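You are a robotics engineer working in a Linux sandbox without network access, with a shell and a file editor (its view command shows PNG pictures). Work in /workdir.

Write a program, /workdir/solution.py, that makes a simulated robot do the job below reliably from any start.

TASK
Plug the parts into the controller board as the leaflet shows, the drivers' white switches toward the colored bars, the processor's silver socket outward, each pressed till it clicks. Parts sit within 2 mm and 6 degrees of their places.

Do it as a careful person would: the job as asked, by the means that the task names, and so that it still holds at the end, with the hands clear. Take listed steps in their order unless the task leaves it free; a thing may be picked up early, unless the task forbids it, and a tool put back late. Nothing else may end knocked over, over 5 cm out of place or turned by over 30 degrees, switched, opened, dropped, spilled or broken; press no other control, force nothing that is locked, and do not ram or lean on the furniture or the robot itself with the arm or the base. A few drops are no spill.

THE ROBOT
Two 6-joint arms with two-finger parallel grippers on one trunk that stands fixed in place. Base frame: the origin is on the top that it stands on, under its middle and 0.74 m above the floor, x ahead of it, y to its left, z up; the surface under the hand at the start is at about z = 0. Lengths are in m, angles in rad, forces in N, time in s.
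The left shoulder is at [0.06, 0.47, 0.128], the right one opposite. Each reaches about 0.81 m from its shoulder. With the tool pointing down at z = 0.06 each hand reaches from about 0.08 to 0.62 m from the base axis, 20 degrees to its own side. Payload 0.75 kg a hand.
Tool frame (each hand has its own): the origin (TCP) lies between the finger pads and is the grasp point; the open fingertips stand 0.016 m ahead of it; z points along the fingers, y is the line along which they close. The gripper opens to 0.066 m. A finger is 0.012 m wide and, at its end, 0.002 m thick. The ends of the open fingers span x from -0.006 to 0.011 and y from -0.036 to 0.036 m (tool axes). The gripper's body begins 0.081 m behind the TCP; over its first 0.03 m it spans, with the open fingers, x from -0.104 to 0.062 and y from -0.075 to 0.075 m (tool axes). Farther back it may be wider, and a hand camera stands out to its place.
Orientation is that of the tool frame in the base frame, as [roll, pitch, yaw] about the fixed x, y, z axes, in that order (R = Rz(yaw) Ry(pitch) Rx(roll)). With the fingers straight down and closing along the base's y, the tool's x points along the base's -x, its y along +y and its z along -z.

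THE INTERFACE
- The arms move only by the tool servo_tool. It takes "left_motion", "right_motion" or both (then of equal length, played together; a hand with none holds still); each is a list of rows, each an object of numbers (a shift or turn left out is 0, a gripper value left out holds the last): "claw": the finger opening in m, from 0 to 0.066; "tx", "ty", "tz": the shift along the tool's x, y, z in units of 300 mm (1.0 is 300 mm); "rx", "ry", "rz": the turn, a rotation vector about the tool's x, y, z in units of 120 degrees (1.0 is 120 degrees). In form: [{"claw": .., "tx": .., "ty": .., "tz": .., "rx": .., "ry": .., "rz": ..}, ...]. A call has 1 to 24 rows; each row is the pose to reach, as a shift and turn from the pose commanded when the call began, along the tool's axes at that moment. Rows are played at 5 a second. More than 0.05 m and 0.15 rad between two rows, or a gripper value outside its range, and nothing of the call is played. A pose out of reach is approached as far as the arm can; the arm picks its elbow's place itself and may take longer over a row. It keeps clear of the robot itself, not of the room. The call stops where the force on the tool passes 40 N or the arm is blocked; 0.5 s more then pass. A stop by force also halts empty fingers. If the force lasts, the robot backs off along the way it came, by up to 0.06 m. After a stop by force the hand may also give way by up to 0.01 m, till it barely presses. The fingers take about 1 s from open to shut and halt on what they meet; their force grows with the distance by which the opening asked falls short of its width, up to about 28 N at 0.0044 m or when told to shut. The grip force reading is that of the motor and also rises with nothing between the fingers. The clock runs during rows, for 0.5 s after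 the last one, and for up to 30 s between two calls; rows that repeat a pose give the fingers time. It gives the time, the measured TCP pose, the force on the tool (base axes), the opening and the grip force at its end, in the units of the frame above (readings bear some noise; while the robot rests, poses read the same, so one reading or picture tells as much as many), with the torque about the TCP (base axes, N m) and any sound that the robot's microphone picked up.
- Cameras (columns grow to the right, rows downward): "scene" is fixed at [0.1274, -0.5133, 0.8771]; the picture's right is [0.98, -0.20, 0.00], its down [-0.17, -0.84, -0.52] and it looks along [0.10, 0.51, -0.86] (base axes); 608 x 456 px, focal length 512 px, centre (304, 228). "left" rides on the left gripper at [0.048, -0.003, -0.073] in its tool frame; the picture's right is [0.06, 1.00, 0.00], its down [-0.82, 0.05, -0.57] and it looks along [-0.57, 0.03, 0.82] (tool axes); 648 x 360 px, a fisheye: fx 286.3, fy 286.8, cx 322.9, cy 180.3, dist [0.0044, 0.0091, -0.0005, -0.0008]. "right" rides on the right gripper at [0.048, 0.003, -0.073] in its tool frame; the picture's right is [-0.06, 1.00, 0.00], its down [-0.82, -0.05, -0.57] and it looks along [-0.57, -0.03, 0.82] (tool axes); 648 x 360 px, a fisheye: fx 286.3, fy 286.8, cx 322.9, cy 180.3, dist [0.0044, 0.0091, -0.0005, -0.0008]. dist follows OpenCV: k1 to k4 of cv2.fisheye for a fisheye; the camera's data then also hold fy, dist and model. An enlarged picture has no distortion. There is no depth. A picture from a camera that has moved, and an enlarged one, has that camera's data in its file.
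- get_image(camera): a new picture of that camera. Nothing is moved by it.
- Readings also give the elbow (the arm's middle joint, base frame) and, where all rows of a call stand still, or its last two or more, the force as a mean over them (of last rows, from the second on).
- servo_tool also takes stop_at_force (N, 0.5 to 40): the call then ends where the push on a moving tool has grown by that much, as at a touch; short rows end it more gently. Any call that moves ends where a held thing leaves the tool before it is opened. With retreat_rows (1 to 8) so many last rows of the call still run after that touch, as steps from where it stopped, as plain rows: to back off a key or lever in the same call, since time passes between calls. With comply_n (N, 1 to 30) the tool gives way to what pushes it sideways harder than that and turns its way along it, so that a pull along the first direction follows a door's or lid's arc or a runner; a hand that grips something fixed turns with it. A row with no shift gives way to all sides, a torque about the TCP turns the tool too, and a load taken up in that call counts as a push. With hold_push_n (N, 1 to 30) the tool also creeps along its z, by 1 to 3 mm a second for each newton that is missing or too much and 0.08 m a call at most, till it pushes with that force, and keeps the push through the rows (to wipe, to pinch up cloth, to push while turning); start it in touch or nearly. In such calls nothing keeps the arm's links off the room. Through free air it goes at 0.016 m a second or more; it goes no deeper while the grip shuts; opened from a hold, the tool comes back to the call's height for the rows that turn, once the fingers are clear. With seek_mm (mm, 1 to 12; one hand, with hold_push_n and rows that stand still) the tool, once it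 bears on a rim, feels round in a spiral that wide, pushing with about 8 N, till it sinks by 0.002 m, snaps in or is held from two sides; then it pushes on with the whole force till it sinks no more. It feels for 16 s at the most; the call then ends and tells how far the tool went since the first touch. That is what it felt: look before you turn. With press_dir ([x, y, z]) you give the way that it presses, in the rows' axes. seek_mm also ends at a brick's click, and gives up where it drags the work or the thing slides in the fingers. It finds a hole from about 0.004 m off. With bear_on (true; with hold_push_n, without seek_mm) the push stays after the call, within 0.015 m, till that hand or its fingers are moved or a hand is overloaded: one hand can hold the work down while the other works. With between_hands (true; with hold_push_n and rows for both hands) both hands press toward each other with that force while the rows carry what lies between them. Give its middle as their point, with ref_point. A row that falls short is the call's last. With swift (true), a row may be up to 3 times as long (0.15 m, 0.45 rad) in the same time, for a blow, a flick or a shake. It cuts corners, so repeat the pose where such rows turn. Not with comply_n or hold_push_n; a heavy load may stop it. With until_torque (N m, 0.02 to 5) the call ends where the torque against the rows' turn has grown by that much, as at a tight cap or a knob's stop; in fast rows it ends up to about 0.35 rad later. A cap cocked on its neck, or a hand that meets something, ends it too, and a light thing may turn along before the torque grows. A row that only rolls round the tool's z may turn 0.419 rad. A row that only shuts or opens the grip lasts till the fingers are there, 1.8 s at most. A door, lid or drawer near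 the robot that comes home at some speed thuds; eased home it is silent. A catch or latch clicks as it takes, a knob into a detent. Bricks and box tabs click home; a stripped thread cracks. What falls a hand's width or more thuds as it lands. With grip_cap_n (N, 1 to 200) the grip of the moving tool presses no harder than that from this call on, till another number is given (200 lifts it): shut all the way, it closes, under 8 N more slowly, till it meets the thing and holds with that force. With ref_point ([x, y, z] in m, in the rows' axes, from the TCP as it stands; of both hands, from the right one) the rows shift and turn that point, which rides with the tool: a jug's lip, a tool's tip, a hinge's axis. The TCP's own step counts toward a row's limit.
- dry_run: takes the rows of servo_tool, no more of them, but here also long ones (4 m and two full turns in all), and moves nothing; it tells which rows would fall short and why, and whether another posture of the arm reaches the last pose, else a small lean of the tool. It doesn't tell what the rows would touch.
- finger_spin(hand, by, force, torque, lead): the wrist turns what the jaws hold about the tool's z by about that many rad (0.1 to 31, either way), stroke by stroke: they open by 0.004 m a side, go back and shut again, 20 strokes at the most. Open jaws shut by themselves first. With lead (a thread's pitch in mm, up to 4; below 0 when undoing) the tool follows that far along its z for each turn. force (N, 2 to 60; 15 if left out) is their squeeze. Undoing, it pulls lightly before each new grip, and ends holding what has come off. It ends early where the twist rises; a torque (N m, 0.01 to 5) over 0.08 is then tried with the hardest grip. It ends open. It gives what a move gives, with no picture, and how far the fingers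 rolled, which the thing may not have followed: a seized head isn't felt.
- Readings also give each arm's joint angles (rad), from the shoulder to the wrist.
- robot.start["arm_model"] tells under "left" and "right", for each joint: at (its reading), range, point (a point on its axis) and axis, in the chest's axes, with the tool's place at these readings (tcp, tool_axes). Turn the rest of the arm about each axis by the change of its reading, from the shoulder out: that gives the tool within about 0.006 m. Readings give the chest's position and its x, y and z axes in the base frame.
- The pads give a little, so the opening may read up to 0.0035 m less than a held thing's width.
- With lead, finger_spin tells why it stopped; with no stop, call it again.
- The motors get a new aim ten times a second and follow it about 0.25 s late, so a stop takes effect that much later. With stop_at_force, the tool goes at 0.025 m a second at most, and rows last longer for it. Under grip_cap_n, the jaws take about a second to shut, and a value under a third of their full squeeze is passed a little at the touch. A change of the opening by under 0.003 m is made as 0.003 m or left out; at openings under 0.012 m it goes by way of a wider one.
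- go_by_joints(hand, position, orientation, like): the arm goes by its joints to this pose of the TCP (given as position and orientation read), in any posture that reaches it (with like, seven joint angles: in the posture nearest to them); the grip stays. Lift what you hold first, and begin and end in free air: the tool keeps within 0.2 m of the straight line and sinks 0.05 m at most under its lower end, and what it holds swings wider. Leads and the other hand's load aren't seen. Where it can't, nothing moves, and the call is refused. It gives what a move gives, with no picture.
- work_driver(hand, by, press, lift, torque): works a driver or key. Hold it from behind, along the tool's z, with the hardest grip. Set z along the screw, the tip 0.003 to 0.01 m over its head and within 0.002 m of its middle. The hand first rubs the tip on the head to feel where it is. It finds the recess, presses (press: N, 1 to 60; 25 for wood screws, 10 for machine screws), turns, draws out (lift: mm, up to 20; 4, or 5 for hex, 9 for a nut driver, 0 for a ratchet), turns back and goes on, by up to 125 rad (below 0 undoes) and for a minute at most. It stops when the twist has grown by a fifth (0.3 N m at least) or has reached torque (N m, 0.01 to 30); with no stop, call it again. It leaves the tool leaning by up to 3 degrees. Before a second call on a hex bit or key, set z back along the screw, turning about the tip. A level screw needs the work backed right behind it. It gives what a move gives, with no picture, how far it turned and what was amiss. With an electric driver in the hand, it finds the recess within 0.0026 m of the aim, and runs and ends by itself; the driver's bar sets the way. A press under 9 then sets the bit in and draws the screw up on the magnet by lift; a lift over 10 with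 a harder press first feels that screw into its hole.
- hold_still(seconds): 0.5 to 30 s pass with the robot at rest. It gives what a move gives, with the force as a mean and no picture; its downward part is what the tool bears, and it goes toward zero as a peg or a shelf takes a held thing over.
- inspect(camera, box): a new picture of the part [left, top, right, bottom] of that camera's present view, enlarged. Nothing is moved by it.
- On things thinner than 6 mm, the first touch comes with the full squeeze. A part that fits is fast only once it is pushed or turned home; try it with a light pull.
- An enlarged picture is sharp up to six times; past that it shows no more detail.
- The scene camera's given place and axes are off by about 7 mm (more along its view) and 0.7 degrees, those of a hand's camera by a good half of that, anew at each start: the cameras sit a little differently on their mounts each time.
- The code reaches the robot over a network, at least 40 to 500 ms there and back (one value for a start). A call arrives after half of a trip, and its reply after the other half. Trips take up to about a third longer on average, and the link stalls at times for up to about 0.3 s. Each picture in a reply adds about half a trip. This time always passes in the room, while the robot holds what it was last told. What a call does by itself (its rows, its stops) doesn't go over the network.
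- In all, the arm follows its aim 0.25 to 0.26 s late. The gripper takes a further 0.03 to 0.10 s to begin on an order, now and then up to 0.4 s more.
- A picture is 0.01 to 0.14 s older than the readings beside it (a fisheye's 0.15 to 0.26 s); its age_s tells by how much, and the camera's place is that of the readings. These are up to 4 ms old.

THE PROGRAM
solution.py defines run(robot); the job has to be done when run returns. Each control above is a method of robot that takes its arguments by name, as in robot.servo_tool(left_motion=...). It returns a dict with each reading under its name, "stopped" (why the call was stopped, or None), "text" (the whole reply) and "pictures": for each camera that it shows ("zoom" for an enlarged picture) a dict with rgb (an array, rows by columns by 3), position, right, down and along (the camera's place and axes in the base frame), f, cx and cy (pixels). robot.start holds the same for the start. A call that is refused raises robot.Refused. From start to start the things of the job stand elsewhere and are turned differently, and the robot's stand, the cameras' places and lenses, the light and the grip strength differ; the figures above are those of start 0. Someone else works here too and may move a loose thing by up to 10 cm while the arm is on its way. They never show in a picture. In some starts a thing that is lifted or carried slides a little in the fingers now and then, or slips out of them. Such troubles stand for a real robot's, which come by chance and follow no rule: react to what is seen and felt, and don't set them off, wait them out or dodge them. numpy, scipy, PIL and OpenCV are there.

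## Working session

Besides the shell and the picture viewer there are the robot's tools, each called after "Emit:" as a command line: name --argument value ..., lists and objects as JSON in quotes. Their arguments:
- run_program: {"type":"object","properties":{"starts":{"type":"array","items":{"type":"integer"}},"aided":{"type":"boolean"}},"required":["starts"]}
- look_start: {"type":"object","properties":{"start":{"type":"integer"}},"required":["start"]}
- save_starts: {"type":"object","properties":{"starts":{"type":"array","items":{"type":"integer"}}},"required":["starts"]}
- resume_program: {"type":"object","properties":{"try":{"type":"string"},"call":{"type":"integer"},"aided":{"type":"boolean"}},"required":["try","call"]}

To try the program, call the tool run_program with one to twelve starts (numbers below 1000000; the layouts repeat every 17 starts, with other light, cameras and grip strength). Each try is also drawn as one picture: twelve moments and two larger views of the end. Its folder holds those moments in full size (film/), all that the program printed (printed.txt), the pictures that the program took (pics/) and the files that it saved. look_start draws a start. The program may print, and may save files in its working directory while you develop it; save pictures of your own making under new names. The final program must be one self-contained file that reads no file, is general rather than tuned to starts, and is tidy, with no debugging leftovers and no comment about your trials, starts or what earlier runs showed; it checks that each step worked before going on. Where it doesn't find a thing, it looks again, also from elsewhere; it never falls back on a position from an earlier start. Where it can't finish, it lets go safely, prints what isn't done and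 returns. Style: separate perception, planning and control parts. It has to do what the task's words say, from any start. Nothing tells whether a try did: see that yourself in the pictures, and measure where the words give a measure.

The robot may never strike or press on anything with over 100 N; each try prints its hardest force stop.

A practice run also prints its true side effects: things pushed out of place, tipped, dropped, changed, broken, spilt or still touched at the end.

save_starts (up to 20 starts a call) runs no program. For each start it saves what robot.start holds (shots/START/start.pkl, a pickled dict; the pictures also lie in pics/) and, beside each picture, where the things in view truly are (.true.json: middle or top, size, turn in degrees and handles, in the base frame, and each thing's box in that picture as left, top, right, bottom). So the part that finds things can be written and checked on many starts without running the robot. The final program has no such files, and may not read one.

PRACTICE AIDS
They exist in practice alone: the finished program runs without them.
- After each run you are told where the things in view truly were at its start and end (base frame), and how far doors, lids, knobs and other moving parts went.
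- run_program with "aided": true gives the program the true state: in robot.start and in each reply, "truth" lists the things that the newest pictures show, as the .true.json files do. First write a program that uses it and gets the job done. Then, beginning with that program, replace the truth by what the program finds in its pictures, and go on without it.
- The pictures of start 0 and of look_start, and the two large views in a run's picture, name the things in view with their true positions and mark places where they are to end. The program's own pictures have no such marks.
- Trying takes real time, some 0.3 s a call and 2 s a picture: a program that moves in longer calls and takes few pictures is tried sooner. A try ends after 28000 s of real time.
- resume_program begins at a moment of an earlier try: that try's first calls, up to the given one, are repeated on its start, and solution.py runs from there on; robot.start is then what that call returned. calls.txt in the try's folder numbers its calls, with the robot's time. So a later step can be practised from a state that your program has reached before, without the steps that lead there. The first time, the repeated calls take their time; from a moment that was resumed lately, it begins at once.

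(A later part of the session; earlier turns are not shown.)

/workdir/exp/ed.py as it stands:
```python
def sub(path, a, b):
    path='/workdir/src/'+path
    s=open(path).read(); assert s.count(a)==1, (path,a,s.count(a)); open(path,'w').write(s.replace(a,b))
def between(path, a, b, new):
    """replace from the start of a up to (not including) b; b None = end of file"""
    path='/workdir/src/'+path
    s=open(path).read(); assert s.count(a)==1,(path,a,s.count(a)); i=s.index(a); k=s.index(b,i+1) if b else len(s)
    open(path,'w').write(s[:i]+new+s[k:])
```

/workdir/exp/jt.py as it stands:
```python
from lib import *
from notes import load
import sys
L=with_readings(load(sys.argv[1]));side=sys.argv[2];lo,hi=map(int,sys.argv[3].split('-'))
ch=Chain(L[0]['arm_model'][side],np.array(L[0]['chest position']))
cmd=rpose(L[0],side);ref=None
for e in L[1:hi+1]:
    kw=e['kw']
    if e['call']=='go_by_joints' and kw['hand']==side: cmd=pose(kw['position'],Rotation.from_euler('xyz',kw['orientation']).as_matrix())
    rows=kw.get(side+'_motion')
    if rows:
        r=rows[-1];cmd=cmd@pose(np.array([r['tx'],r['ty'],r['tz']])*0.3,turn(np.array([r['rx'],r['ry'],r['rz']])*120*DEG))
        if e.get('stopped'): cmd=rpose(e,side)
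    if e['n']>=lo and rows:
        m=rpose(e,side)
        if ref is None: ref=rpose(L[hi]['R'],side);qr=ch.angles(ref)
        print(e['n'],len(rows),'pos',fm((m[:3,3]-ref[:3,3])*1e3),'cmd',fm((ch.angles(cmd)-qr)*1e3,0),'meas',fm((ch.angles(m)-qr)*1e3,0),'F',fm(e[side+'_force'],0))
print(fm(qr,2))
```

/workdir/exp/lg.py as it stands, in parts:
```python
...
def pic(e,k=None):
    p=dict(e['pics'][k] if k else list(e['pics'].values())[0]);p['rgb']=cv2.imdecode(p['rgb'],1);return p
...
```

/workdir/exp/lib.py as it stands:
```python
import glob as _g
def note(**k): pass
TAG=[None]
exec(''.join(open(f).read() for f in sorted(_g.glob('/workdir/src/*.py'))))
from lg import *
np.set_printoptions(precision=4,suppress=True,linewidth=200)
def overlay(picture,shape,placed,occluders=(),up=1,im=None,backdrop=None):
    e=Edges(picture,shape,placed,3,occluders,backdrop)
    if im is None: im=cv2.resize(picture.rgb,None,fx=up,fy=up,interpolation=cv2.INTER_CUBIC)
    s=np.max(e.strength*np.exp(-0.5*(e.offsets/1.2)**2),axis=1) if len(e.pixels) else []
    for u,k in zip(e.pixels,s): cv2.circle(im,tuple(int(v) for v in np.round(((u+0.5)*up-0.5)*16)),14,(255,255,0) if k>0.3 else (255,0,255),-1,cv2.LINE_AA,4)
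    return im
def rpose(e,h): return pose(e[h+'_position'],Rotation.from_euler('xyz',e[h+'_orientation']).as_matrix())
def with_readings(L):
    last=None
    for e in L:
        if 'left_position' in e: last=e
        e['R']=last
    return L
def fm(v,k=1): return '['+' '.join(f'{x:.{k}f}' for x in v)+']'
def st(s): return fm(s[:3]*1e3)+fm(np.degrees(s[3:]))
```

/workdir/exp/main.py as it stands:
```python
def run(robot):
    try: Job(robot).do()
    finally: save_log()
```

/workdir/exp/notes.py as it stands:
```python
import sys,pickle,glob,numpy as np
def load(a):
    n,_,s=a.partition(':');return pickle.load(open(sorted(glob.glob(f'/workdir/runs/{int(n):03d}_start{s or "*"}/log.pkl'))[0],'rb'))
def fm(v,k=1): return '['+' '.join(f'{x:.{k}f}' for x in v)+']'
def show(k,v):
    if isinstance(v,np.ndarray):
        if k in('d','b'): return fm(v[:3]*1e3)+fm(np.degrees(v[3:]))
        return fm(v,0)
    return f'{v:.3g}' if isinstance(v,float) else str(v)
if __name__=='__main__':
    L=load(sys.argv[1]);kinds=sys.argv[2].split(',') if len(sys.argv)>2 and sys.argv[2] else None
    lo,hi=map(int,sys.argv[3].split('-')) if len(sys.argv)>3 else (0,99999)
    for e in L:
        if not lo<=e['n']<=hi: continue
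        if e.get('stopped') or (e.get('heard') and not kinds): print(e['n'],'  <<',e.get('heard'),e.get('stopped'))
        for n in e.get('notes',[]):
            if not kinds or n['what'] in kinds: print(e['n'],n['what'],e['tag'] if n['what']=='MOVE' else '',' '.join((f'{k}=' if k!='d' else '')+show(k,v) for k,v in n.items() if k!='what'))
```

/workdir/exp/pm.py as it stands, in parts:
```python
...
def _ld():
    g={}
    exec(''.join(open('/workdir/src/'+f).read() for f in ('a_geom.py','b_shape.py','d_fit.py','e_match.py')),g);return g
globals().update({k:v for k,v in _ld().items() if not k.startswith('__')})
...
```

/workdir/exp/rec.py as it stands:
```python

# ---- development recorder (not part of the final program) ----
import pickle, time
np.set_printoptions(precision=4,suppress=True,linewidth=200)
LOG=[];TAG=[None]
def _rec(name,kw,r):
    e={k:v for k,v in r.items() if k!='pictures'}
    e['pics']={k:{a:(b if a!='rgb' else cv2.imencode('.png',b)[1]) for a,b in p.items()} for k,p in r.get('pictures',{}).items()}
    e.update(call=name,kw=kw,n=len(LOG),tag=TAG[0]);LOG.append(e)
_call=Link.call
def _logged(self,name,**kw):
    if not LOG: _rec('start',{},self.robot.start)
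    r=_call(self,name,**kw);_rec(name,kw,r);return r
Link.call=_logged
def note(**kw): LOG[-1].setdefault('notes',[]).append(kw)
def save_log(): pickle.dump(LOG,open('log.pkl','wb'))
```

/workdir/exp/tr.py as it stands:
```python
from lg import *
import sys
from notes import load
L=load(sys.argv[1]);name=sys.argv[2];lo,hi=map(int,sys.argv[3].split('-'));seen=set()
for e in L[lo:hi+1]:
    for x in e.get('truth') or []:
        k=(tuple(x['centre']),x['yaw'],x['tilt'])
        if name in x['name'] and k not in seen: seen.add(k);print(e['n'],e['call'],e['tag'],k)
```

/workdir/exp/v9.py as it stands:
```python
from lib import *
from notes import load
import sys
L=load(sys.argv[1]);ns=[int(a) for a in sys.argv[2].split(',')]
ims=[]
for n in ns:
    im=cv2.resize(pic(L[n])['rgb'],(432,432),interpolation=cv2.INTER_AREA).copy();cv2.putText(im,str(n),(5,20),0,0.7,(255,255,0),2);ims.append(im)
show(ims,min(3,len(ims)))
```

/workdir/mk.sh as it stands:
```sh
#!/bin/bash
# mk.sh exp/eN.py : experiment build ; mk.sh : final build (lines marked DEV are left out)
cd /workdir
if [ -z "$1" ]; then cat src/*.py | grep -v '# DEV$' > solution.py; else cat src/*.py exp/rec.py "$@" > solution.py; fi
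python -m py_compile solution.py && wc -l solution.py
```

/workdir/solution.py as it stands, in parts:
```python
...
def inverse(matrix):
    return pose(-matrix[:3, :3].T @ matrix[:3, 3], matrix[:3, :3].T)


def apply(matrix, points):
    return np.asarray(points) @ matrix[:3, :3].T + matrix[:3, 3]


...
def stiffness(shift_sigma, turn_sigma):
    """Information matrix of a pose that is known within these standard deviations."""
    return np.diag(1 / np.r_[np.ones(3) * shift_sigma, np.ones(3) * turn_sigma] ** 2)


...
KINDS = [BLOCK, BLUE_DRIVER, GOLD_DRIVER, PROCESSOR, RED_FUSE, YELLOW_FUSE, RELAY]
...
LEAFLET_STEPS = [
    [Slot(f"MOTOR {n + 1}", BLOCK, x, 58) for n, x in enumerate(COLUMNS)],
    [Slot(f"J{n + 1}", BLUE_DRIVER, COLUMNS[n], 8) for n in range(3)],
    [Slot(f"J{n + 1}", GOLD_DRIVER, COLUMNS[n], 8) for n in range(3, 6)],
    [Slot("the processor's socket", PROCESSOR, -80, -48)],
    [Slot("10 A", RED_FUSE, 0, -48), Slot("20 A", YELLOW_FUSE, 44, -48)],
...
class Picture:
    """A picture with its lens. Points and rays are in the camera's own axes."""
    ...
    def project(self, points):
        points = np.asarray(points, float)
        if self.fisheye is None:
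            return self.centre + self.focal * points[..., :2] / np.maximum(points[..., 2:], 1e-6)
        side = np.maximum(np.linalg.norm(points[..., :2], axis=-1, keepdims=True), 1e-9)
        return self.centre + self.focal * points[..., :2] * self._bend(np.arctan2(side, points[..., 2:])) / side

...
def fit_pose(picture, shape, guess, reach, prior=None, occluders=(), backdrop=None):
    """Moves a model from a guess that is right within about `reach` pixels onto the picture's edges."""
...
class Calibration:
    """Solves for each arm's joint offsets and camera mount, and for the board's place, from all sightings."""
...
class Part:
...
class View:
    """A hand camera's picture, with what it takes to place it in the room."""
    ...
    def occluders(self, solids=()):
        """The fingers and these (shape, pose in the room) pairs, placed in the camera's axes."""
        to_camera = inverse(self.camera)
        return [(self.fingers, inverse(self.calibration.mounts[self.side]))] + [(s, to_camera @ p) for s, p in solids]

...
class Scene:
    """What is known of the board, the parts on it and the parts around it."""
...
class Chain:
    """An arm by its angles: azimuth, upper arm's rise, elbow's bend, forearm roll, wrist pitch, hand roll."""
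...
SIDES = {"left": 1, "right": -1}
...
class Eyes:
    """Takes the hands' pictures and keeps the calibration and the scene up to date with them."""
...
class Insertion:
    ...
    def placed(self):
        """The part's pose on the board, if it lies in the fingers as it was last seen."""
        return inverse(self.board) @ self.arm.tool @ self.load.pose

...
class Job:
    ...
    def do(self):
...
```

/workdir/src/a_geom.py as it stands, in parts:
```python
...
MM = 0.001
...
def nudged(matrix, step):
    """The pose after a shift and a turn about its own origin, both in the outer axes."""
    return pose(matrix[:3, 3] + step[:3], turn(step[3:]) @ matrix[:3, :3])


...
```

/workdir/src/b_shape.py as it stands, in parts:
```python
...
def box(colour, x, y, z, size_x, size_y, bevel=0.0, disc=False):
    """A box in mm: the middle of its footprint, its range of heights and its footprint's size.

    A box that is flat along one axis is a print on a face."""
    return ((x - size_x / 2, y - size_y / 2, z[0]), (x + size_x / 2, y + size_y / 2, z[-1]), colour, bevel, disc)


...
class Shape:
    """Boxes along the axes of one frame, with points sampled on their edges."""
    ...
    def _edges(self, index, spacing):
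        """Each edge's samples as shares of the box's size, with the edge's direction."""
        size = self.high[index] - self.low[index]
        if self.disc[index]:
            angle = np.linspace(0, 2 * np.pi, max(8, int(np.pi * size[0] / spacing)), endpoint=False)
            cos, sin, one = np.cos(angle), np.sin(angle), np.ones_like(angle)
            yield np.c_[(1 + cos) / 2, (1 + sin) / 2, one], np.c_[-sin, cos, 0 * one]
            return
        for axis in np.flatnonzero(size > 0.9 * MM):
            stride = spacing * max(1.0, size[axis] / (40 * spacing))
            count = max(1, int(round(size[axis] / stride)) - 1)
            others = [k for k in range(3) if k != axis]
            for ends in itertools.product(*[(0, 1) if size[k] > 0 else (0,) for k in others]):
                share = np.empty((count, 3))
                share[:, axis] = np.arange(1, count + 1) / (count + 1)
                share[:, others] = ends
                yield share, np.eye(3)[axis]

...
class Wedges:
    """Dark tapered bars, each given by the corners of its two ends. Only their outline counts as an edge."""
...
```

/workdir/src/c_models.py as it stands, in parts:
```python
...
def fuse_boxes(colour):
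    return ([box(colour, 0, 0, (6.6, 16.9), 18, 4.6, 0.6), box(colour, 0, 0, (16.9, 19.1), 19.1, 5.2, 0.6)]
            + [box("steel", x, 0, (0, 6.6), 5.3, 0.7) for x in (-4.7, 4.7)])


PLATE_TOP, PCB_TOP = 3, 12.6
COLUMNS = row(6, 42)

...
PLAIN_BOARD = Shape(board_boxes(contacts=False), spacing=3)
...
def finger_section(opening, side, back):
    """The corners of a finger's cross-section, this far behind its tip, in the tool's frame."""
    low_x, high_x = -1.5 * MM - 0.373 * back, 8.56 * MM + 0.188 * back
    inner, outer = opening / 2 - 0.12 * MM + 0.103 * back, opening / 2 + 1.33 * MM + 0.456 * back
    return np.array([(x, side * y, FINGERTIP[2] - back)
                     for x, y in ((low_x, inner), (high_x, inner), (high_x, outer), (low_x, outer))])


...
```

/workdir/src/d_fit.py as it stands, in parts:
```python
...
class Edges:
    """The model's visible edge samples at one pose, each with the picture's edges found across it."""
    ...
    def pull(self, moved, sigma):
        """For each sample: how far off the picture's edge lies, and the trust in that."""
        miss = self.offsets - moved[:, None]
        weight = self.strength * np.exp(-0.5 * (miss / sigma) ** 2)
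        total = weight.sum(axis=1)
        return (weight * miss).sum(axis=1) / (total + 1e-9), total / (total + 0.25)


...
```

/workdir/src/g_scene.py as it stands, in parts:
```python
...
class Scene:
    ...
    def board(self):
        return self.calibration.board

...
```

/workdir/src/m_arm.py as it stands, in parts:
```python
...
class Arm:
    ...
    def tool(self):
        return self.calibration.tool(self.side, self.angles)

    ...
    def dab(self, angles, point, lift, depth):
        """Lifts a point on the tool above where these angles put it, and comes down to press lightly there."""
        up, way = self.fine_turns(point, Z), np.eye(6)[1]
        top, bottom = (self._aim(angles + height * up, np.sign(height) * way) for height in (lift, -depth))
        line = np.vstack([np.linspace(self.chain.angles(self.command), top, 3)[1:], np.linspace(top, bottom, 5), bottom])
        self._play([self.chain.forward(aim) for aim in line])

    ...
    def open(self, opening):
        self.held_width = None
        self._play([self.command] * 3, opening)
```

```bash
cd /workdir && python exp/notes.py 20:103 '' 463-504 | grep -v board | cut -c1-150; cd exp; python tr.py 20:103 'yellow' 463-520; python jt.py 20:103 right 497-503; rm -f ../tmp/a.png; python v9.py 20:103 466,472,482,492,496,509
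```

```text
463 socket  sup=0.783 click=True [-0.0 -0.1 -0.0][0.1 -0.1 -0.1]
463 MOVE 10 A kind=yellow fuse side=right at=[119 -106 2] w=18 tilt=1.67
465 pick  kind=yellow fuse sup=0.824 [0.3 -0.1 -0.9][0.2 -0.1 -0.4]
470 atgrip  [0.5 -0.8 -0.3][-0.1 -0.1 -0.3] bias=[1 -3 -1 -1 2 0]
474 held  sup=0.821 [-0.3 0.0 0.4][-0.0 1.4 0.4]
478 setdown  [-0.7 0.7 -1.9][-0.1 0.1 0.2]
479 MOVE table kind=yellow fuse side=right at=[119 1 2] w=18 tilt=40
482 pick  kind=yellow fuse sup=0.955 [-1.2 0.7 -1.4][-0.1 -0.9 -0.3]
490 atgrip  [0.5 0.3 0.6][-0.0 0.1 0.0] bias=[3 -4 -6 7 -7 2]
494 held  sup=0.784 [-1.6 0.1 2.3][-1.0 -0.7 -0.6]
494 look  [-3.9 -1.5 10.1][-1.2 -0.1 -0.4]
495 hover  [-4.1 -2.6 6.3][-0.5 0.8 -0.2]
496 hover  [-1.3 -1.5 4.3][-0.3 0.3 0.1]
497 hover  [-0.9 -1.4 3.5][-0.3 0.2 0.1]
498 held  sup=0.815 [-0.3 0.1 0.5][-1.4 -0.3 -0.6]
498 look  [-0.8 -1.5 2.6][-0.8 -1.5 -0.5]
499 dab  [-0.8 -0.4 -3.8][-0.6 -2.5 0.2] f=[-2 -7 2]
500 push  n=8 [-1.1 -0.2 -4.2][-0.3 -0.1 -0.3] f=[-1 2 14] click=False
501 push  n=14 [-0.9 -0.1 -4.5][-0.5 0.4 -0.6] f=[-1 -3 18] click=False
502 push  n=20 [0.4 -1.3 -7.8][-1.4 0.9 -1.1] f=[-2 -4 21] click=False
503   << None stopped in row 8 (right hand): the force on the tool passed its limit at 40 N (the readings are from after the stop); the commanded pose
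503 MISHAP  text=the part slipped out of the fingers
463 inspect 10 A ((0.117, -0.107, 0.002), -142.0, 87)
472 servo_tool table ((0.099, -0.111, 0.123), 113.0, 90)
473 servo_tool table ((0.118, -0.002, 0.022), 89.0, 88)
475 servo_tool table ((0.117, -0.001, 0.013), 89.0, 87)
476 servo_tool table ((0.117, -0.002, 0.007), 89.0, 87)
477 servo_tool table ((0.117, -0.001, 0.002), 90.0, 87)
491 servo_tool 20 A ((0.117, 0.001, 0.002), 90.0, 87)
492 servo_tool 20 A ((0.336, -0.078, 0.06), 90.0, 1)
493 servo_tool 20 A ((0.335, -0.08, 0.044), 90.0, 1)
495 servo_tool 20 A ((0.334, -0.08, 0.041), 90.0, 2)
496 servo_tool 20 A ((0.335, -0.083, 0.038), 90.0, 2)
497 servo_tool 20 A ((0.335, -0.083, 0.037), 90.0, 2)
499 servo_tool 20 A ((0.336, -0.083, 0.031), 91.0, 5)
500 servo_tool 20 A ((0.336, -0.083, 0.031), 90.0, 6)
501 servo_tool 20 A ((0.336, -0.083, 0.03), 90.0, 6)
502 servo_tool 20 A ((0.336, -0.084, 0.029), 90.0, 12)
503 servo_tool 20 A ((0.359, -0.171, 0.015), 102.0, 87)
497 4 pos [6.9 7.8 24.1] cmd [-2 21 -65 12 67 -98] meas [3 15 -60 17 67 -96] F [-1 -0 2]
499 8 pos [7.9 8.1 17.7] cmd [3 3 -71 0 63 -98] meas [3 -2 -61 6 63 -99] F [-2 -7 2]
500 10 pos [8.1 7.5 17.2] cmd [1 7 -22 -14 12 -31] meas [-0 10 -34 -24 29 -38] F [-1 2 14]
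501 7 pos [8.2 7.1 16.9] cmd [1 -3 -17 3 6 -30] meas [-2 12 -30 -23 23 -31] F [-1 -3 18]
502 7 pos [7.4 5.7 13.7] cmd [0 -12 -10 18 -1 -29] meas [-7 12 -26 -8 12 -27] F [-2 -4 21]
503 8 pos [0.0 0.0 0.0] cmd [0 0 0 0 0 0] meas [0 0 0 0 0 0] F [-4 -5 5]
[1.23 0.97 1.69 -0.95 0.83 -1.30]Traceback (most recent call last):
  File "/workdir/exp/v9.py", line 7, in <module>
    im=cv2.resize(pic(L[n])['rgb'],(432,432),interpolation=cv2.INTER_AREA).copy();cv2.putText(im,str(n),(5,20),0,0.7,(255,255,0),2);ims.append(im)
                  ~~~^^^^^^
  File "/workdir/exp/lg.py", line 5, in pic
    p=dict(e['pics'][k] if k else list(e['pics'].values())[0]);p['rgb']=cv2.imdecode(p['rgb'],1);return p
                                  ~~~~~~~~~~~~~~~~~~~~~~~~^^^
IndexError: list index out of range
```

```bash
cd /workdir/exp; python - <<'EOF'
s=open('v9.py').read()
s=s.replace("for n in ns:\n","for n in ns:\n    while not L[n]['pics']: n+=1\n")
open('v9.py','w').write(s)
EOF
python v9.py 20:103 474,482,494,498,507,512
```

```text
(no output)
```

View /workdir/tmp/a.png

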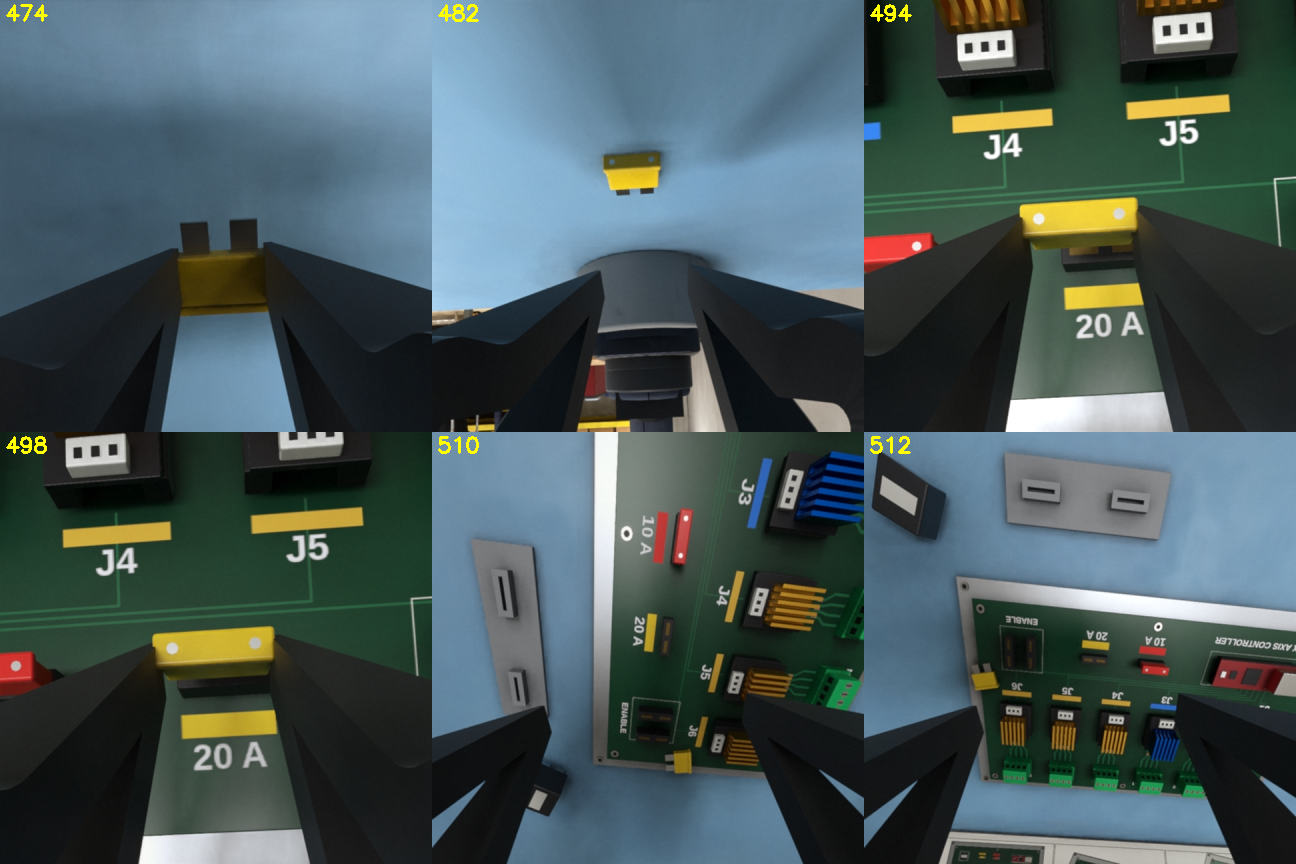

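```bash
cd /workdir/exp; cat > ins.py <<'EOF'
from notes import *
import sys
for run in sys.argv[2:]:
  for path in sorted(glob.glob(f'/workdir/runs/{int(run):03d}_*/log.pkl')):
    L=pickle.load(open(path,'rb'));cur=None;out=[]
    for e in L:
        for n in e.get('notes',[]):
            w=n['what']
            if w=='MOVE': cur=dict(kind=n['kind'],w=n['w'],tilt=n['tilt'],s='',n=e['n'],first=True);out.append(cur)
            elif cur is None: pass
            elif w=='held' and cur['first']: cur['s']+=f" held{fm(n['d'][:3]*1e3)}";cur['first']=False
            elif w=='dab': cur['last']=n['d'];cur['dabs']=cur.get('dabs',0)+1;cur['s']+='.'
            elif w=='push':
                if n['n']==8: cur['s']+=f" dab{fm(cur['last'][:3]*1e3)}"
                cur['s']+=f" {(n['d'][2]-cur['last'][2])*1e3:.1f}/{np.linalg.norm((n['d']-cur['last'])[:2])*1e3:.1f}"+('*' if n['click'] else '')
            elif w=='press': cur['s']+=f" p{n['d'][2]*1e3:.1f}"+('*' if n['click'] else '')
            elif w=='MISHAP': cur['s']+=' MISHAP '+n['text']
    for c in out:
        if any(k in c['kind'] for k in sys.argv[1].split(',')) and '.' in c['s'][20:]: print(path.split('/')[-2][:3]+':'+path.split('/')[-2][9:],c['n'],c['kind'][:6],f"w{c['w']:.0f} t{c['tilt']:.0f}",c['s'])
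EOF
python ins.py fuse 19 20; python ins.py relay,proc 19 20; python ins.py driver 20;  python ins.py block 20
```

```text
019:3 402 yellow w18 t40  held[-1.3 0.3 1.3]... dab[0.4 -0.2 -1.9] -2.8/0.3 -6.4/0.6*
019:3 427 red fu w18 t50  held[-0.1 0.2 0.3]. dab[-0.2 0.1 -0.8] -2.6/0.2 -6.5/0.9*
020:101 406 red fu w18 t40  held[-1.3 -0.5 1.8]. dab[0.3 -0.8 -2.9] -2.0/0.2 -7.1/1.2*
020:101 449 yellow w18 t40  held[-0.8 -0.5 2.0].... dab[0.1 0.2 -2.4] -3.2/0.2 -6.7/0.7*
020:102 434 red fu w18 t40  held[-0.9 -0.0 1.9].. dab[0.1 -0.2 -1.4] -2.4/0.6 -6.4/0.4*
020:102 479 yellow w18 t40  held[-0.8 -0.1 3.5]... dab[-0.2 -0.2 -1.6] -2.5/0.1 -6.2/0.6*
020:103 438 red fu w18 t50  held[0.5 0.1 -0.8]. dab[-0.3 0.2 -0.6] -1.9/0.3 -5.9/0.5*
020:103 479 yellow w18 t40  held[-1.6 0.1 2.3]. dab[-0.8 -0.4 -3.8] -0.3/0.4 -0.6/0.3 -4.0/1.5 MISHAP the part slipped out of the fingers
020:104 398 red fu w18 t50  held[-0.2 0.3 -0.9]... dab[0.4 -0.3 -0.6] -2.4/0.3 -6.0/0.7*
020:104 421 yellow w18 t40  held[-1.1 0.7 1.2].. dab[-0.3 -0.2 -2.1] -2.9/0.8 -6.5/0.2*
019:3 359 proces w16 t0  held[0.1 0.1 0.2]..... dab[-0.4 0.5 -0.1] -1.6/0.3 -4.3/1.9 p-0.7 p-0.9 p-2.0 p-2.4 p-5.2*
019:3 464 relay w26 t0  held[0.3 0.3 0.7].. dab[0.4 0.3 -1.9] -3.9/0.0 -4.7/0.1 -8.3/0.1*
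019:5 496 proces w16 t0  held[-0.3 0.1 0.7]. dab[0.4 0.0 0.1] -1.6/0.2 -5.0/2.0
020:101 351 proces w21 t10  held[-0.6 -0.1 0.0]. dab[0.5 0.1 -1.3] -0.7/0.0 -2.3/0.6 p-2.1 p-3.1 p-4.3 p-6.8*
020:101 476 relay w26 t0  held[0.3 0.1 -0.3]... dab[0.3 -0.3 -2.4] -3.4/0.4 -4.6/0.6 -7.9/0.5*
020:102 376 proces w16 t10  held[-0.6 0.4 0.1].. dab[-0.5 0.3 0.4] -1.5/0.3 -2.3/0.8 -4.3/0.7 p-0.4 p-0.5 p-0.8 p-3.8*
020:102 503 relay w26 t0  held[0.6 -0.1 -0.5].. dab[0.3 -0.0 -2.2] -3.2/0.1 -4.1/0.4 -8.0/0.2*
020:103 394 proces w16 t0  held[-0.2 0.1 -0.0].... dab[-0.3 0.2 -0.1] -1.9/0.5 -4.6/1.5 p-1.0 p-1.1 p-2.0 p-5.0*
020:103 552 relay w26 t0  held[0.7 -0.3 -0.4].. dab[0.4 -0.1 -1.6] -3.3/0.5 -3.9/0.6 -7.4/0.0*
020:104 358 proces w16 t0  held[0.7 0.1 0.1].. dab[0.5 -0.0 0.2] -1.4/0.2 -2.7/0.5 -5.2/2.1 p-2.5 p-2.7 p-2.9 p-3.4 p-6.5*
020:104 445 relay w26 t0  held[0.1 0.2 -0.3]. dab[0.3 0.3 -2.4] -2.9/0.3 -3.5/0.5 -7.7/0.1*
020:101 191 blue d w18 t0  held[0.6 0.1 2.3]..... dab[-0.1 0.6 -0.6] -0.9/0.2 -2.3/0.1 -6.0/0.4*
020:101 221 blue d w18 t0  held[0.3 0.1 -0.1].. dab[0.3 -0.3 -0.5] -1.9/0.3 -2.7/0.2 -5.8/0.4*
020:101 248 blue d w18 t0  held[-0.1 0.1 -0.1].. dab[0.3 0.4 -0.2] -1.0/0.4 -2.2/0.1 -6.0/0.4*
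020:101 271 gold d w18 t0  held[0.2 0.1 -2.1]... dab[0.1 -0.2 0.0] -2.1/0.6 -3.1/0.6 -6.4/0.6*
020:101 297 gold d w18 t0  held[-0.2 0.1 0.3].... dab[0.0 0.2 -0.2] -2.1/0.4 -2.7/0.4 -6.2/0.3*
020:101 322 gold d w18 t10  held[-0.5 -0.1 0.3]. dab[-0.0 0.4 -0.0] -2.3/0.1 -2.8/0.1 -6.0/0.8*
020:102 189 blue d w18 t0  held[0.2 0.1 0.3].. dab[0.1 -0.6 -0.1] -1.5/0.2 -3.3/0.1 -6.2/0.3*
020:102 212 blue d w18 t0  held[0.2 0.2 0.0]... dab[0.1 -0.3 0.3] -2.8/0.3 -4.0/0.4 -7.0/0.1*
020:102 235 blue d w18 t10  held[-0.1 0.0 -0.0]. dab[-0.3 0.5 -0.2] -2.3/0.6 -2.9/0.7 -6.3/1.0*
020:102 258 gold d w18 t10  held[0.1 0.1 -1.7]. dab[-0.0 0.5 -0.6] -0.8/0.1 -2.7/0.4 -6.2/0.4*
020:102 304 gold d w18 t0  held[-0.1 0.1 -0.9].... dab[-0.1 -0.7 -0.2] -2.0/0.6 -2.7/0.5 -6.0/0.3*
020:102 350 gold d w18 t0  held[-0.5 0.1 0.3]. dab[-0.0 0.2 -0.3] -1.1/0.3 -2.6/0.4 -6.3/0.5*
020:103 203 blue d w18 t0  held[-0.1 0.3 -0.1]. dab[0.2 0.3 -0.4] -1.4/0.1 -2.8/0.2 -5.7/0.5*
020:103 225 blue d w18 t0  held[0.1 0.3 -0.2]... dab[0.4 -0.2 -0.2] -2.2/0.5 -2.9/0.4 -6.2/0.2*
020:103 250 blue d w18 t10  held[0.8 0.2 -0.4].. dab[0.2 -0.3 0.1] -2.1/0.1 -2.8/0.3 -6.3/0.7*
020:103 278 gold d w18 t0  held[0.3 -0.1 -0.1].. dab[-0.3 0.1 -1.0] -1.6/0.3 -4.7/0.1*
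020:103 320 gold d w18 t0  held[0.3 -0.1 -0.4]..... dab[-0.5 -0.2 0.0] -2.4/0.3 -3.2/0.5 -6.1/0.5*
020:103 366 gold d w18 t0  held[0.1 -0.1 -0.2].. dab[0.1 0.3 -0.6] -0.5/0.3 -2.5/0.3 -5.7/0.7*
020:104 206 blue d w18 t0  held[0.4 -0.1 -0.6].. dab[0.2 0.2 -0.7] -2.2/0.0 -3.1/0.2 -6.2/0.2*
020:104 230 blue d w18 t0  held[-0.3 -0.0 0.1].... dab[-0.2 0.1 -0.1] -1.6/0.3 -2.9/0.1 -6.4/0.4*
020:104 257 blue d w18 t10  held[0.1 -0.0 -0.0].. dab[0.4 0.1 0.2] -1.5/0.5 -3.4/0.4 -6.6/0.3*
020:104 284 gold d w18 t0  held[-0.4 0.0 -0.1]. dab[0.4 -0.0 0.3] -1.1/0.2 -2.6/0.3 -6.4/0.6*
020:104 307 gold d w18 t10  held[-0.4 -0.1 -0.2].. dab[0.2 -0.2 0.0] -2.1/0.3 -3.3/0.3 -6.4/0.2*
020:104 331 gold d w32 t10  held[0.0 0.1 0.1].. dab[0.0 0.4 -0.7] -1.9/0.3 -2.6/0.3 -5.6/0.4*
020:101 40 termin w14 t0  held[0.2 0.0 -0.8]. dab[-0.1 -0.2 -3.9] -1.8/0.1 -1.7/0.2 -2.8/0.4*
020:101 63 termin w14 t0  held[0.9 0.1 -0.1]. dab[-0.5 -0.2 -3.6] -2.5/0.4 -2.6/0.4 -3.8/0.4*
020:101 87 termin w14 t0  held[-0.0 0.1 -0.6]. dab[-0.0 0.0 -4.3] -1.6/0.6 -1.8/0.8 -2.9/0.3*
020:101 109 termin w14 t0  held[-0.2 -0.0 -0.8]. dab[-1.0 -0.5 -3.9] -2.1/0.3 -2.9/0.5*
020:101 132 termin w14 t10  held[0.4 -0.2 -0.2].... dab[-0.3 0.3 1.3] -6.0/1.0 -8.0/1.4 -8.0/1.4 -8.6/0.9*
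020:101 160 termin w14 t20  held[-0.3 -1.6 -0.2].. dab[-0.1 0.4 -0.0] -5.5/0.4 -6.5/0.4 -7.5/0.5*
020:102 40 termin w14 t0  held[0.2 0.1 -0.3]. dab[-0.5 0.0 -2.7] -3.4/0.5 -3.6/0.3 -4.4/0.0*
020:102 63 termin w14 t0  held[0.4 0.0 -0.2]. dab[-0.3 -0.0 -4.2] -2.1/0.2 -2.4/0.2 -3.3/0.4*
020:102 86 termin w14 t0  held[0.3 0.1 0.5].. dab[0.0 -0.2 -2.1] -3.8/0.1 -4.0/0.2 -5.0/0.5*
020:102 110 termin w14 t10  held[-0.2 -0.1 -0.1]. dab[-0.4 0.1 -1.6] -5.3/1.0 -5.6/1.0 -6.6/0.3*
020:102 131 termin w14 t20  held[0.1 0.0 -0.2]. dab[0.4 -0.2 -4.7] -1.9/0.2 -1.9/0.2 -2.1/0.3 -3.1/0.5*
020:102 159 termin w14 t30  held[-0.0 -0.1 -1.6]. dab[-1.1 -0.1 -4.1] -2.3/0.1 -2.6/0.2 -3.7/0.6*
020:103 40 termin w14 t0  held[0.1 -0.0 -1.4]. dab[-0.0 0.5 -3.8] -2.3/0.4 -3.0/0.1*
020:103 64 termin w14 t0  held[0.7 -0.0 -1.5]. dab[0.0 0.1 -2.5] -3.2/0.1 -3.3/0.1 -4.2/0.2*
020:103 88 termin w14 t0  held[0.6 0.1 -1.3].. dab[-0.6 0.2 -1.7] -3.7/0.2 -4.0/0.2 -4.9/0.3*
020:103 114 termin w14 t0  held[0.2 0.4 -0.3].. dab[0.4 -0.1 -3.5] -2.9/0.2 -3.1/0.4 -4.0/0.2*
020:103 143 termin w14 t10  held[0.8 -0.2 -1.3].. dab[0.1 0.2 -2.0] -3.9/0.7 -4.0/0.8 -4.1/0.8 -5.0/0.4*
020:103 171 termin w14 t20  held[0.2 1.9 -0.4]. dab[0.0 0.3 -3.9] -2.4/0.4 -3.2/0.1*
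020:104 42 termin w14 t0  held[0.1 0.1 -0.5].. dab[-0.0 -0.6 -0.9] -5.4/0.2 -6.1/0.6*
020:104 66 termin w14 t0  held[0.4 0.0 -0.5]. dab[0.3 -0.2 -5.0] -0.9/0.9 -1.8/0.4*
020:104 89 termin w14 t0  held[0.3 0.2 -1.0]. dab[-0.4 -0.4 -5.2] -0.5/0.7 -0.5/0.2 -1.6/0.3*
020:104 117 termin w14 t10  held[-0.1 0.0 -0.9]. dab[-0.1 -0.3 -3.3] -2.7/0.6 -2.8/0.8 -3.7/0.3*
020:104 138 termin w14 t20  held[0.3 -0.9 -0.2]. dab[-0.2 -0.1 -3.4] -2.5/0.3 -2.7/0.6 -3.7/0.6*
020:104 181 termin w14 t0  held[0.4 -0.2 -0.4].. dab[-0.4 0.0 -1.1] -5.2/0.8 -5.3/0.6 -5.9/0.3*
```

```bash
cd /workdir/exp; cat >> rec.py <<'EOF'
import copy
STATE={}
_init=Eyes.__init__
def _eyes_init(self,link): _init(self,link);STATE['eyes']=self
Eyes.__init__=_eyes_init
_zoom=Eyes._zoom
def _zoom_logged(self,side,corners):
    v=_zoom(self,side,corners);c,s=self.calibration,self.scene
    LOG[-1]['state']=dict(side=side,angles=v.angles,opening=self.link.readings[side+'_width'],gain=v.gain,offsets=dict(c.offsets),mounts=dict(c.mounts),board=c.board,covariance=c.covariance,
        loose=[(p.kind.name,p.pose) for p in s.loose],placed={k.name:p for k,p in s.placed.items()},lost=[(p.kind.name,p.pose) for p in s.lost])
    return v
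Eyes._zoom=_zoom_logged
_see_load=Eyes.see_load
def _see_load_logged(self,side,load):
    before=(load.kind.name,load.pose,load.grip.tool,load.grip.width,load.support)
    try: return _see_load(self,side,load)
    finally: LOG[-1]['load']=before
Eyes.see_load=_see_load_logged
EOF
cat > replay.py <<'EOF'
# replays a logged run through solution.py (same call sequence) and rewrites its log with state snapshots
import sys,pickle,glob,cv2,os
path=glob.glob(f'/workdir/runs/{sys.argv[1]}/log.pkl')[0];L=pickle.load(open(path,'rb'))
def reply(e):
    r={k:v for k,v in e.items() if k not in('pics','call','kw','n','tag','notes','state','load')}
    r['pictures']={k:dict(p,rgb=cv2.imdecode(p['rgb'],1)) for k,p in e['pics'].items()};return r
class Robot:
    Refused=KeyboardInterrupt
    def __init__(s): s.n=0;s.start=reply(L[0])
    def __getattr__(s,name):
        def f(**kw):
            s.n+=1;assert L[s.n]['call']==name,(s.n,name,L[s.n]['call']);return reply(L[s.n])
        return f
G={'__name__':'sol'};import types;m=types.ModuleType('sol');sys.modules['sol']=m
exec(open('/workdir/solution.py').read(),m.__dict__)
try: m.Job(Robot()).do()
finally:
    print(len(m.LOG),len(L))
    if len(m.LOG)==len(L): pickle.dump(m.LOG,open(path,'wb'))
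EOF
cat >> lib.py <<'EOF'
KIND={k.name:k for k in KINDS};SLOT={s.name:s for st_ in LEAFLET_STEPS for s in st_}
def restore(L,n):
    """the view and the scene at a logged picture"""
    s=L[n]['state'];chains={side:Chain(L[0]['arm_model'][side],np.array(L[0]['chest position'])) for side in SIDES}
    c=Calibration(chains,s['mounts']);c.offsets=dict(s['offsets']);c.mounts=dict(s['mounts']);c.board=s['board'];c.covariance=s['covariance']
    sc=Scene(c);sc.loose=[Part(KIND[k],p) for k,p in s['loose']];sc.lost=[Part(KIND[k],p) for k,p in s['lost']];sc.placed={SLOT[k]:p for k,p in s['placed'].items()}
    return View(c,s['side'],s['angles'],s['opening'],Picture(pic(L[n])),s['gain']),sc
EOF
cd .. && ./mk.sh exp/main.py && cd exp && time ( (python replay.py 020_start103; python replay.py 020_start101) & (python replay.py 020_start102; python replay.py 020_start104); wait)
```

```text
2117 solution.py
All parts are plugged in and have clicked.
531 531
All parts are plugged in and have clicked.
473 473
Trying again: the part slipped out of the fingers.
Not done: yellow fuse in 20 A
577 577
All parts are plugged in and have clicked.
505 505
real	4m29.150s
user	7m3.441s
sys	0m1.615s
```

```bash
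cd /workdir/exp; rm -f ../tmp/a.png; cat > hf.py <<'EOF'
from lib import *
from notes import load
ims=[]
for run,n in (('20:103',494),('20:102',None),('20:104',None)):
    L=load(run)
    if n is None: n=[e['n'] for e in L if 'load' in e and e['load'][0]=='yellow fuse'][0]
    v,sc=restore(L,n);k,held,*_=L[n]['load'];shape=KIND[k].shape;tc=inverse(v.calibration.mounts[v.side])
    fit=fit_pose(v.picture,shape,tc@held,14,stiffness(0.003,0.1),v.occluders())
    c=v.picture.project(apply(fit.pose,shape.middle)).astype(int)*2
    for P in (tc@held,fit.pose):
        im=overlay(v.picture,shape,P,v.occluders(),up=2);im=overlay(v.picture,v.fingers,tc,im=im,up=2)
        ims.append(im[c[1]-160:c[1]+140,c[0]-300:c[0]+300])
show(ims,2)
EOF
python hf.py
```

```text
(no output)
```

View /workdir/tmp/a.png

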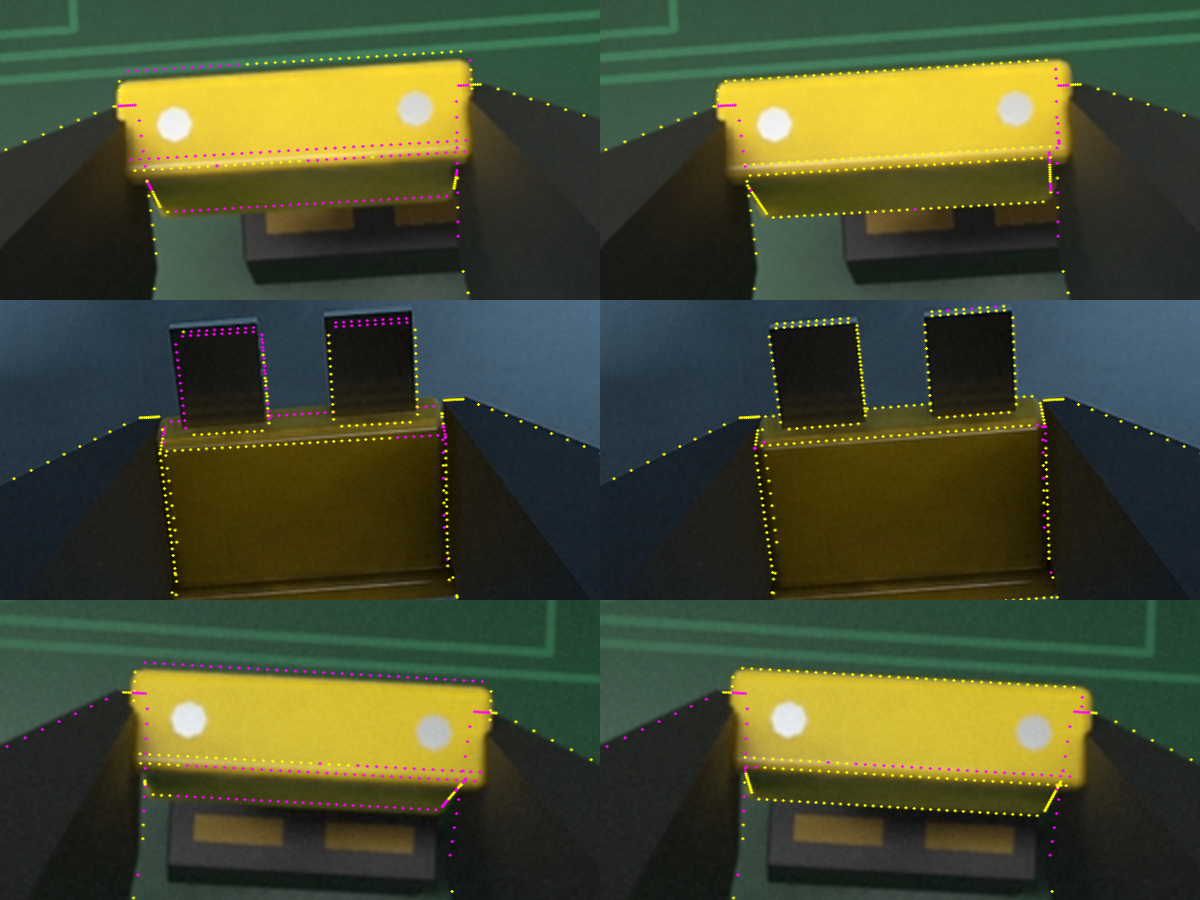

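```bash
cd /workdir/exp; cat > hf2.py <<'EOF'
from lib import *
from notes import load
def fuse(colour,at,d): return Shape(fuse_boxes(colour)+[box("white",x,0,(19.1,),d,d,disc=True) for x in (-at,at)],0.5 if d<0 else 0.5)
Ls={r:load('20:'+r) for r in ('101','102','103','104')}
S=[]
for r,L in Ls.items():
    kind=None
    for e in L:
        for x in e.get('notes',[]):
            if x['what']=='socket' and 'fuse' in kind: S.append((r,e['n'],kind,e['tag']))
            if x['what']=='MOVE': kind=x['kind']
for at in (6.3,6.4,6.5,6.6,6.7):
  for d in (1.7,1.9,2.1):
    out=[]
    for r,n,kind,tag in S:
        v,sc=restore(Ls[r],n);sh=fuse(kind.split()[0],at,d);slot=SLOT[tag]
        occ=v.occluders([(PLAIN_BOARD,sc.board)])
        f=fit_pose(v.picture,KIND[kind].shape,inverse(v.camera)@sc.board@sc.placed[slot],10,stiffness(0.003,0.1),occ)
        e=Edges(v.picture,sh,f.pose,4,occ);m=sh.disc[sh.owner[e.index]]
        miss,tr=e.pull(np.zeros(len(m)),1.5)
        out.append((np.sqrt(np.sum(tr[m]*miss[m]**2)/tr[m].sum()),tr[m].mean()))
    print(at,d,np.mean(out,axis=0))
EOF
python hf2.py
```

```text
6.3 1.7 [1.3797 0.6859]
6.3 1.9 [1.4076 0.6813]
6.3 2.1 [1.5974 0.6122]
6.4 1.7 [1.0455 0.7304]
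6.4 1.9 [1.0447 0.727 ]
6.4 2.1 [1.443  0.6678]
6.5 1.7 [0.8972 0.7431]
6.5 1.9 [0.8975 0.7396]
6.5 2.1 [1.3876 0.685 ]
6.6 1.7 [1.0887 0.724 ]
6.6 1.9 [1.1122 0.7216]
6.6 2.1 [1.4757 0.6623]
6.7 1.7 [1.4354 0.6757]
6.7 1.9 [1.4704 0.6709]
6.7 2.1 [1.6455 0.5996]
```

```bash
cd /workdir/exp; python - <<'EOF'
from ed import *
sub('c_models.py','''for x in (-4.7, 4.7)])


PLATE''','''for x in (-4.7, 4.7)]
            + [box("white", x, 0, (19.1,), 1.8, 1.8, disc=True) for x in (-6.5, 6.5)])


PLATE''')
sub('b_shape.py','max(8, int(np.pi * size[0] / spacing))','max(16, int(np.pi * size[0] / spacing))')
EOF
cat > hf3.py <<'EOF'
from lib import *
from notes import load
import sys
def grown(opening,m):
    bars=[]
    for side in (-1,1):
        bar=[finger_section(opening,side,back) for back in (0,0.075)]
        bar=[b+np.array([(-m,-side*m,0),(m,-side*m,0),(m,side*m,0),(-m,side*m,0)])+(m*Z if k==0 else 0) for k,b in enumerate(bar)]
        bars.append(bar)
    return Wedges(bars)
res={}
for r in ('101','102','103','104'):
    L=load('20:'+r);first=None;hist=[]
    for e in L:
        for x in e.get('notes',[]):
            if x['what']=='MOVE': hist=[]
            if x['what']=='held': hist.append((e['n'],x['d']))
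            if x['what']=='dab': dab=x['d']
            if x['what']=='push' and x['n']==8 and 'block' not in L[hist[0][0]]['load'][0]:
                n=hist[0][0];k,held,*_=L[n]['load'];v,sc=restore(L,n);shape=KIND[k].shape;mount=v.calibration.mounts[v.side];tc=inverse(mount)
                final=nudged(L[hist[-1][0]]['load'][1],hist[-1][1]);up=v.calibration.tool(v.side,L[hist[-1][0]]['state']['angles'])[2,:3]
                row=[dab[2]+up@(held[:3,3]-final[:3,3]),dab[2]]
                for m,sig in ((0,3),(0.6,3),(0.6,1),(0.6,0.5)):
                    f=fit_pose(v.picture,shape,tc@held,14,stiffness(np.array([3,3,sig])*MM,0.1),[(grown(L[n]['state']['opening'],m*MM),tc)])
                    row.append(dab[2]+up@((mount@f.pose)[:3,3]-final[:3,3]))
                res.setdefault(k.split()[-1],[]).append(row)
                if 'fuse' in k: print(r,n,fm(np.array(row)*1e3),round(f.support,2))
for k,a in res.items(): a=np.array(a)*1e3;print(k,len(a),fm(a.mean(0),2),fm(a.std(0),2))
EOF
python hf3.py
```

```text
101 417 [-0.4 -2.9 -1.2 -2.1 -0.9 -0.7] 0.8
101 462 [0.5 -2.4 -0.3 -0.8 -0.5 -0.1] 0.83
102 449 [0.4 -1.4 -1.5 -1.6 -1.2 -0.5] 0.86
102 490 [1.3 -1.6 -1.8 -1.9 -1.2 -0.1] 0.82
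103 452 [-1.6 -0.6 -0.8 -0.7 -0.8 -1.0] 0.87
103 494 [-0.5 -3.8 -2.8 -4.2 -3.0 -1.6] 0.71
104 408 [-1.1 -0.6 -0.7 -0.4 -0.5 -0.7] 0.87
104 433 [-0.9 -2.1 -1.1 -1.0 -1.1 -1.0] 0.73
driver 24 [-0.37 -0.24 -0.23 -0.23 -0.23 -0.24] [0.82 0.34 0.34 0.33 0.33 0.34]
processor 4 [-0.23 -0.20 -0.33 -0.21 -0.39 -0.24] [0.47 0.66 0.49 0.47 0.47 0.48]
fuse 8 [-0.28 -1.93 -1.26 -1.58 -1.15 -0.72] [0.89 1.04 0.73 1.14 0.74 0.45]
relay 4 [-2.58 -2.14 -2.23 -2.24 -2.25 -2.29] [0.40 0.34 0.43 0.43 0.43 0.42]
```

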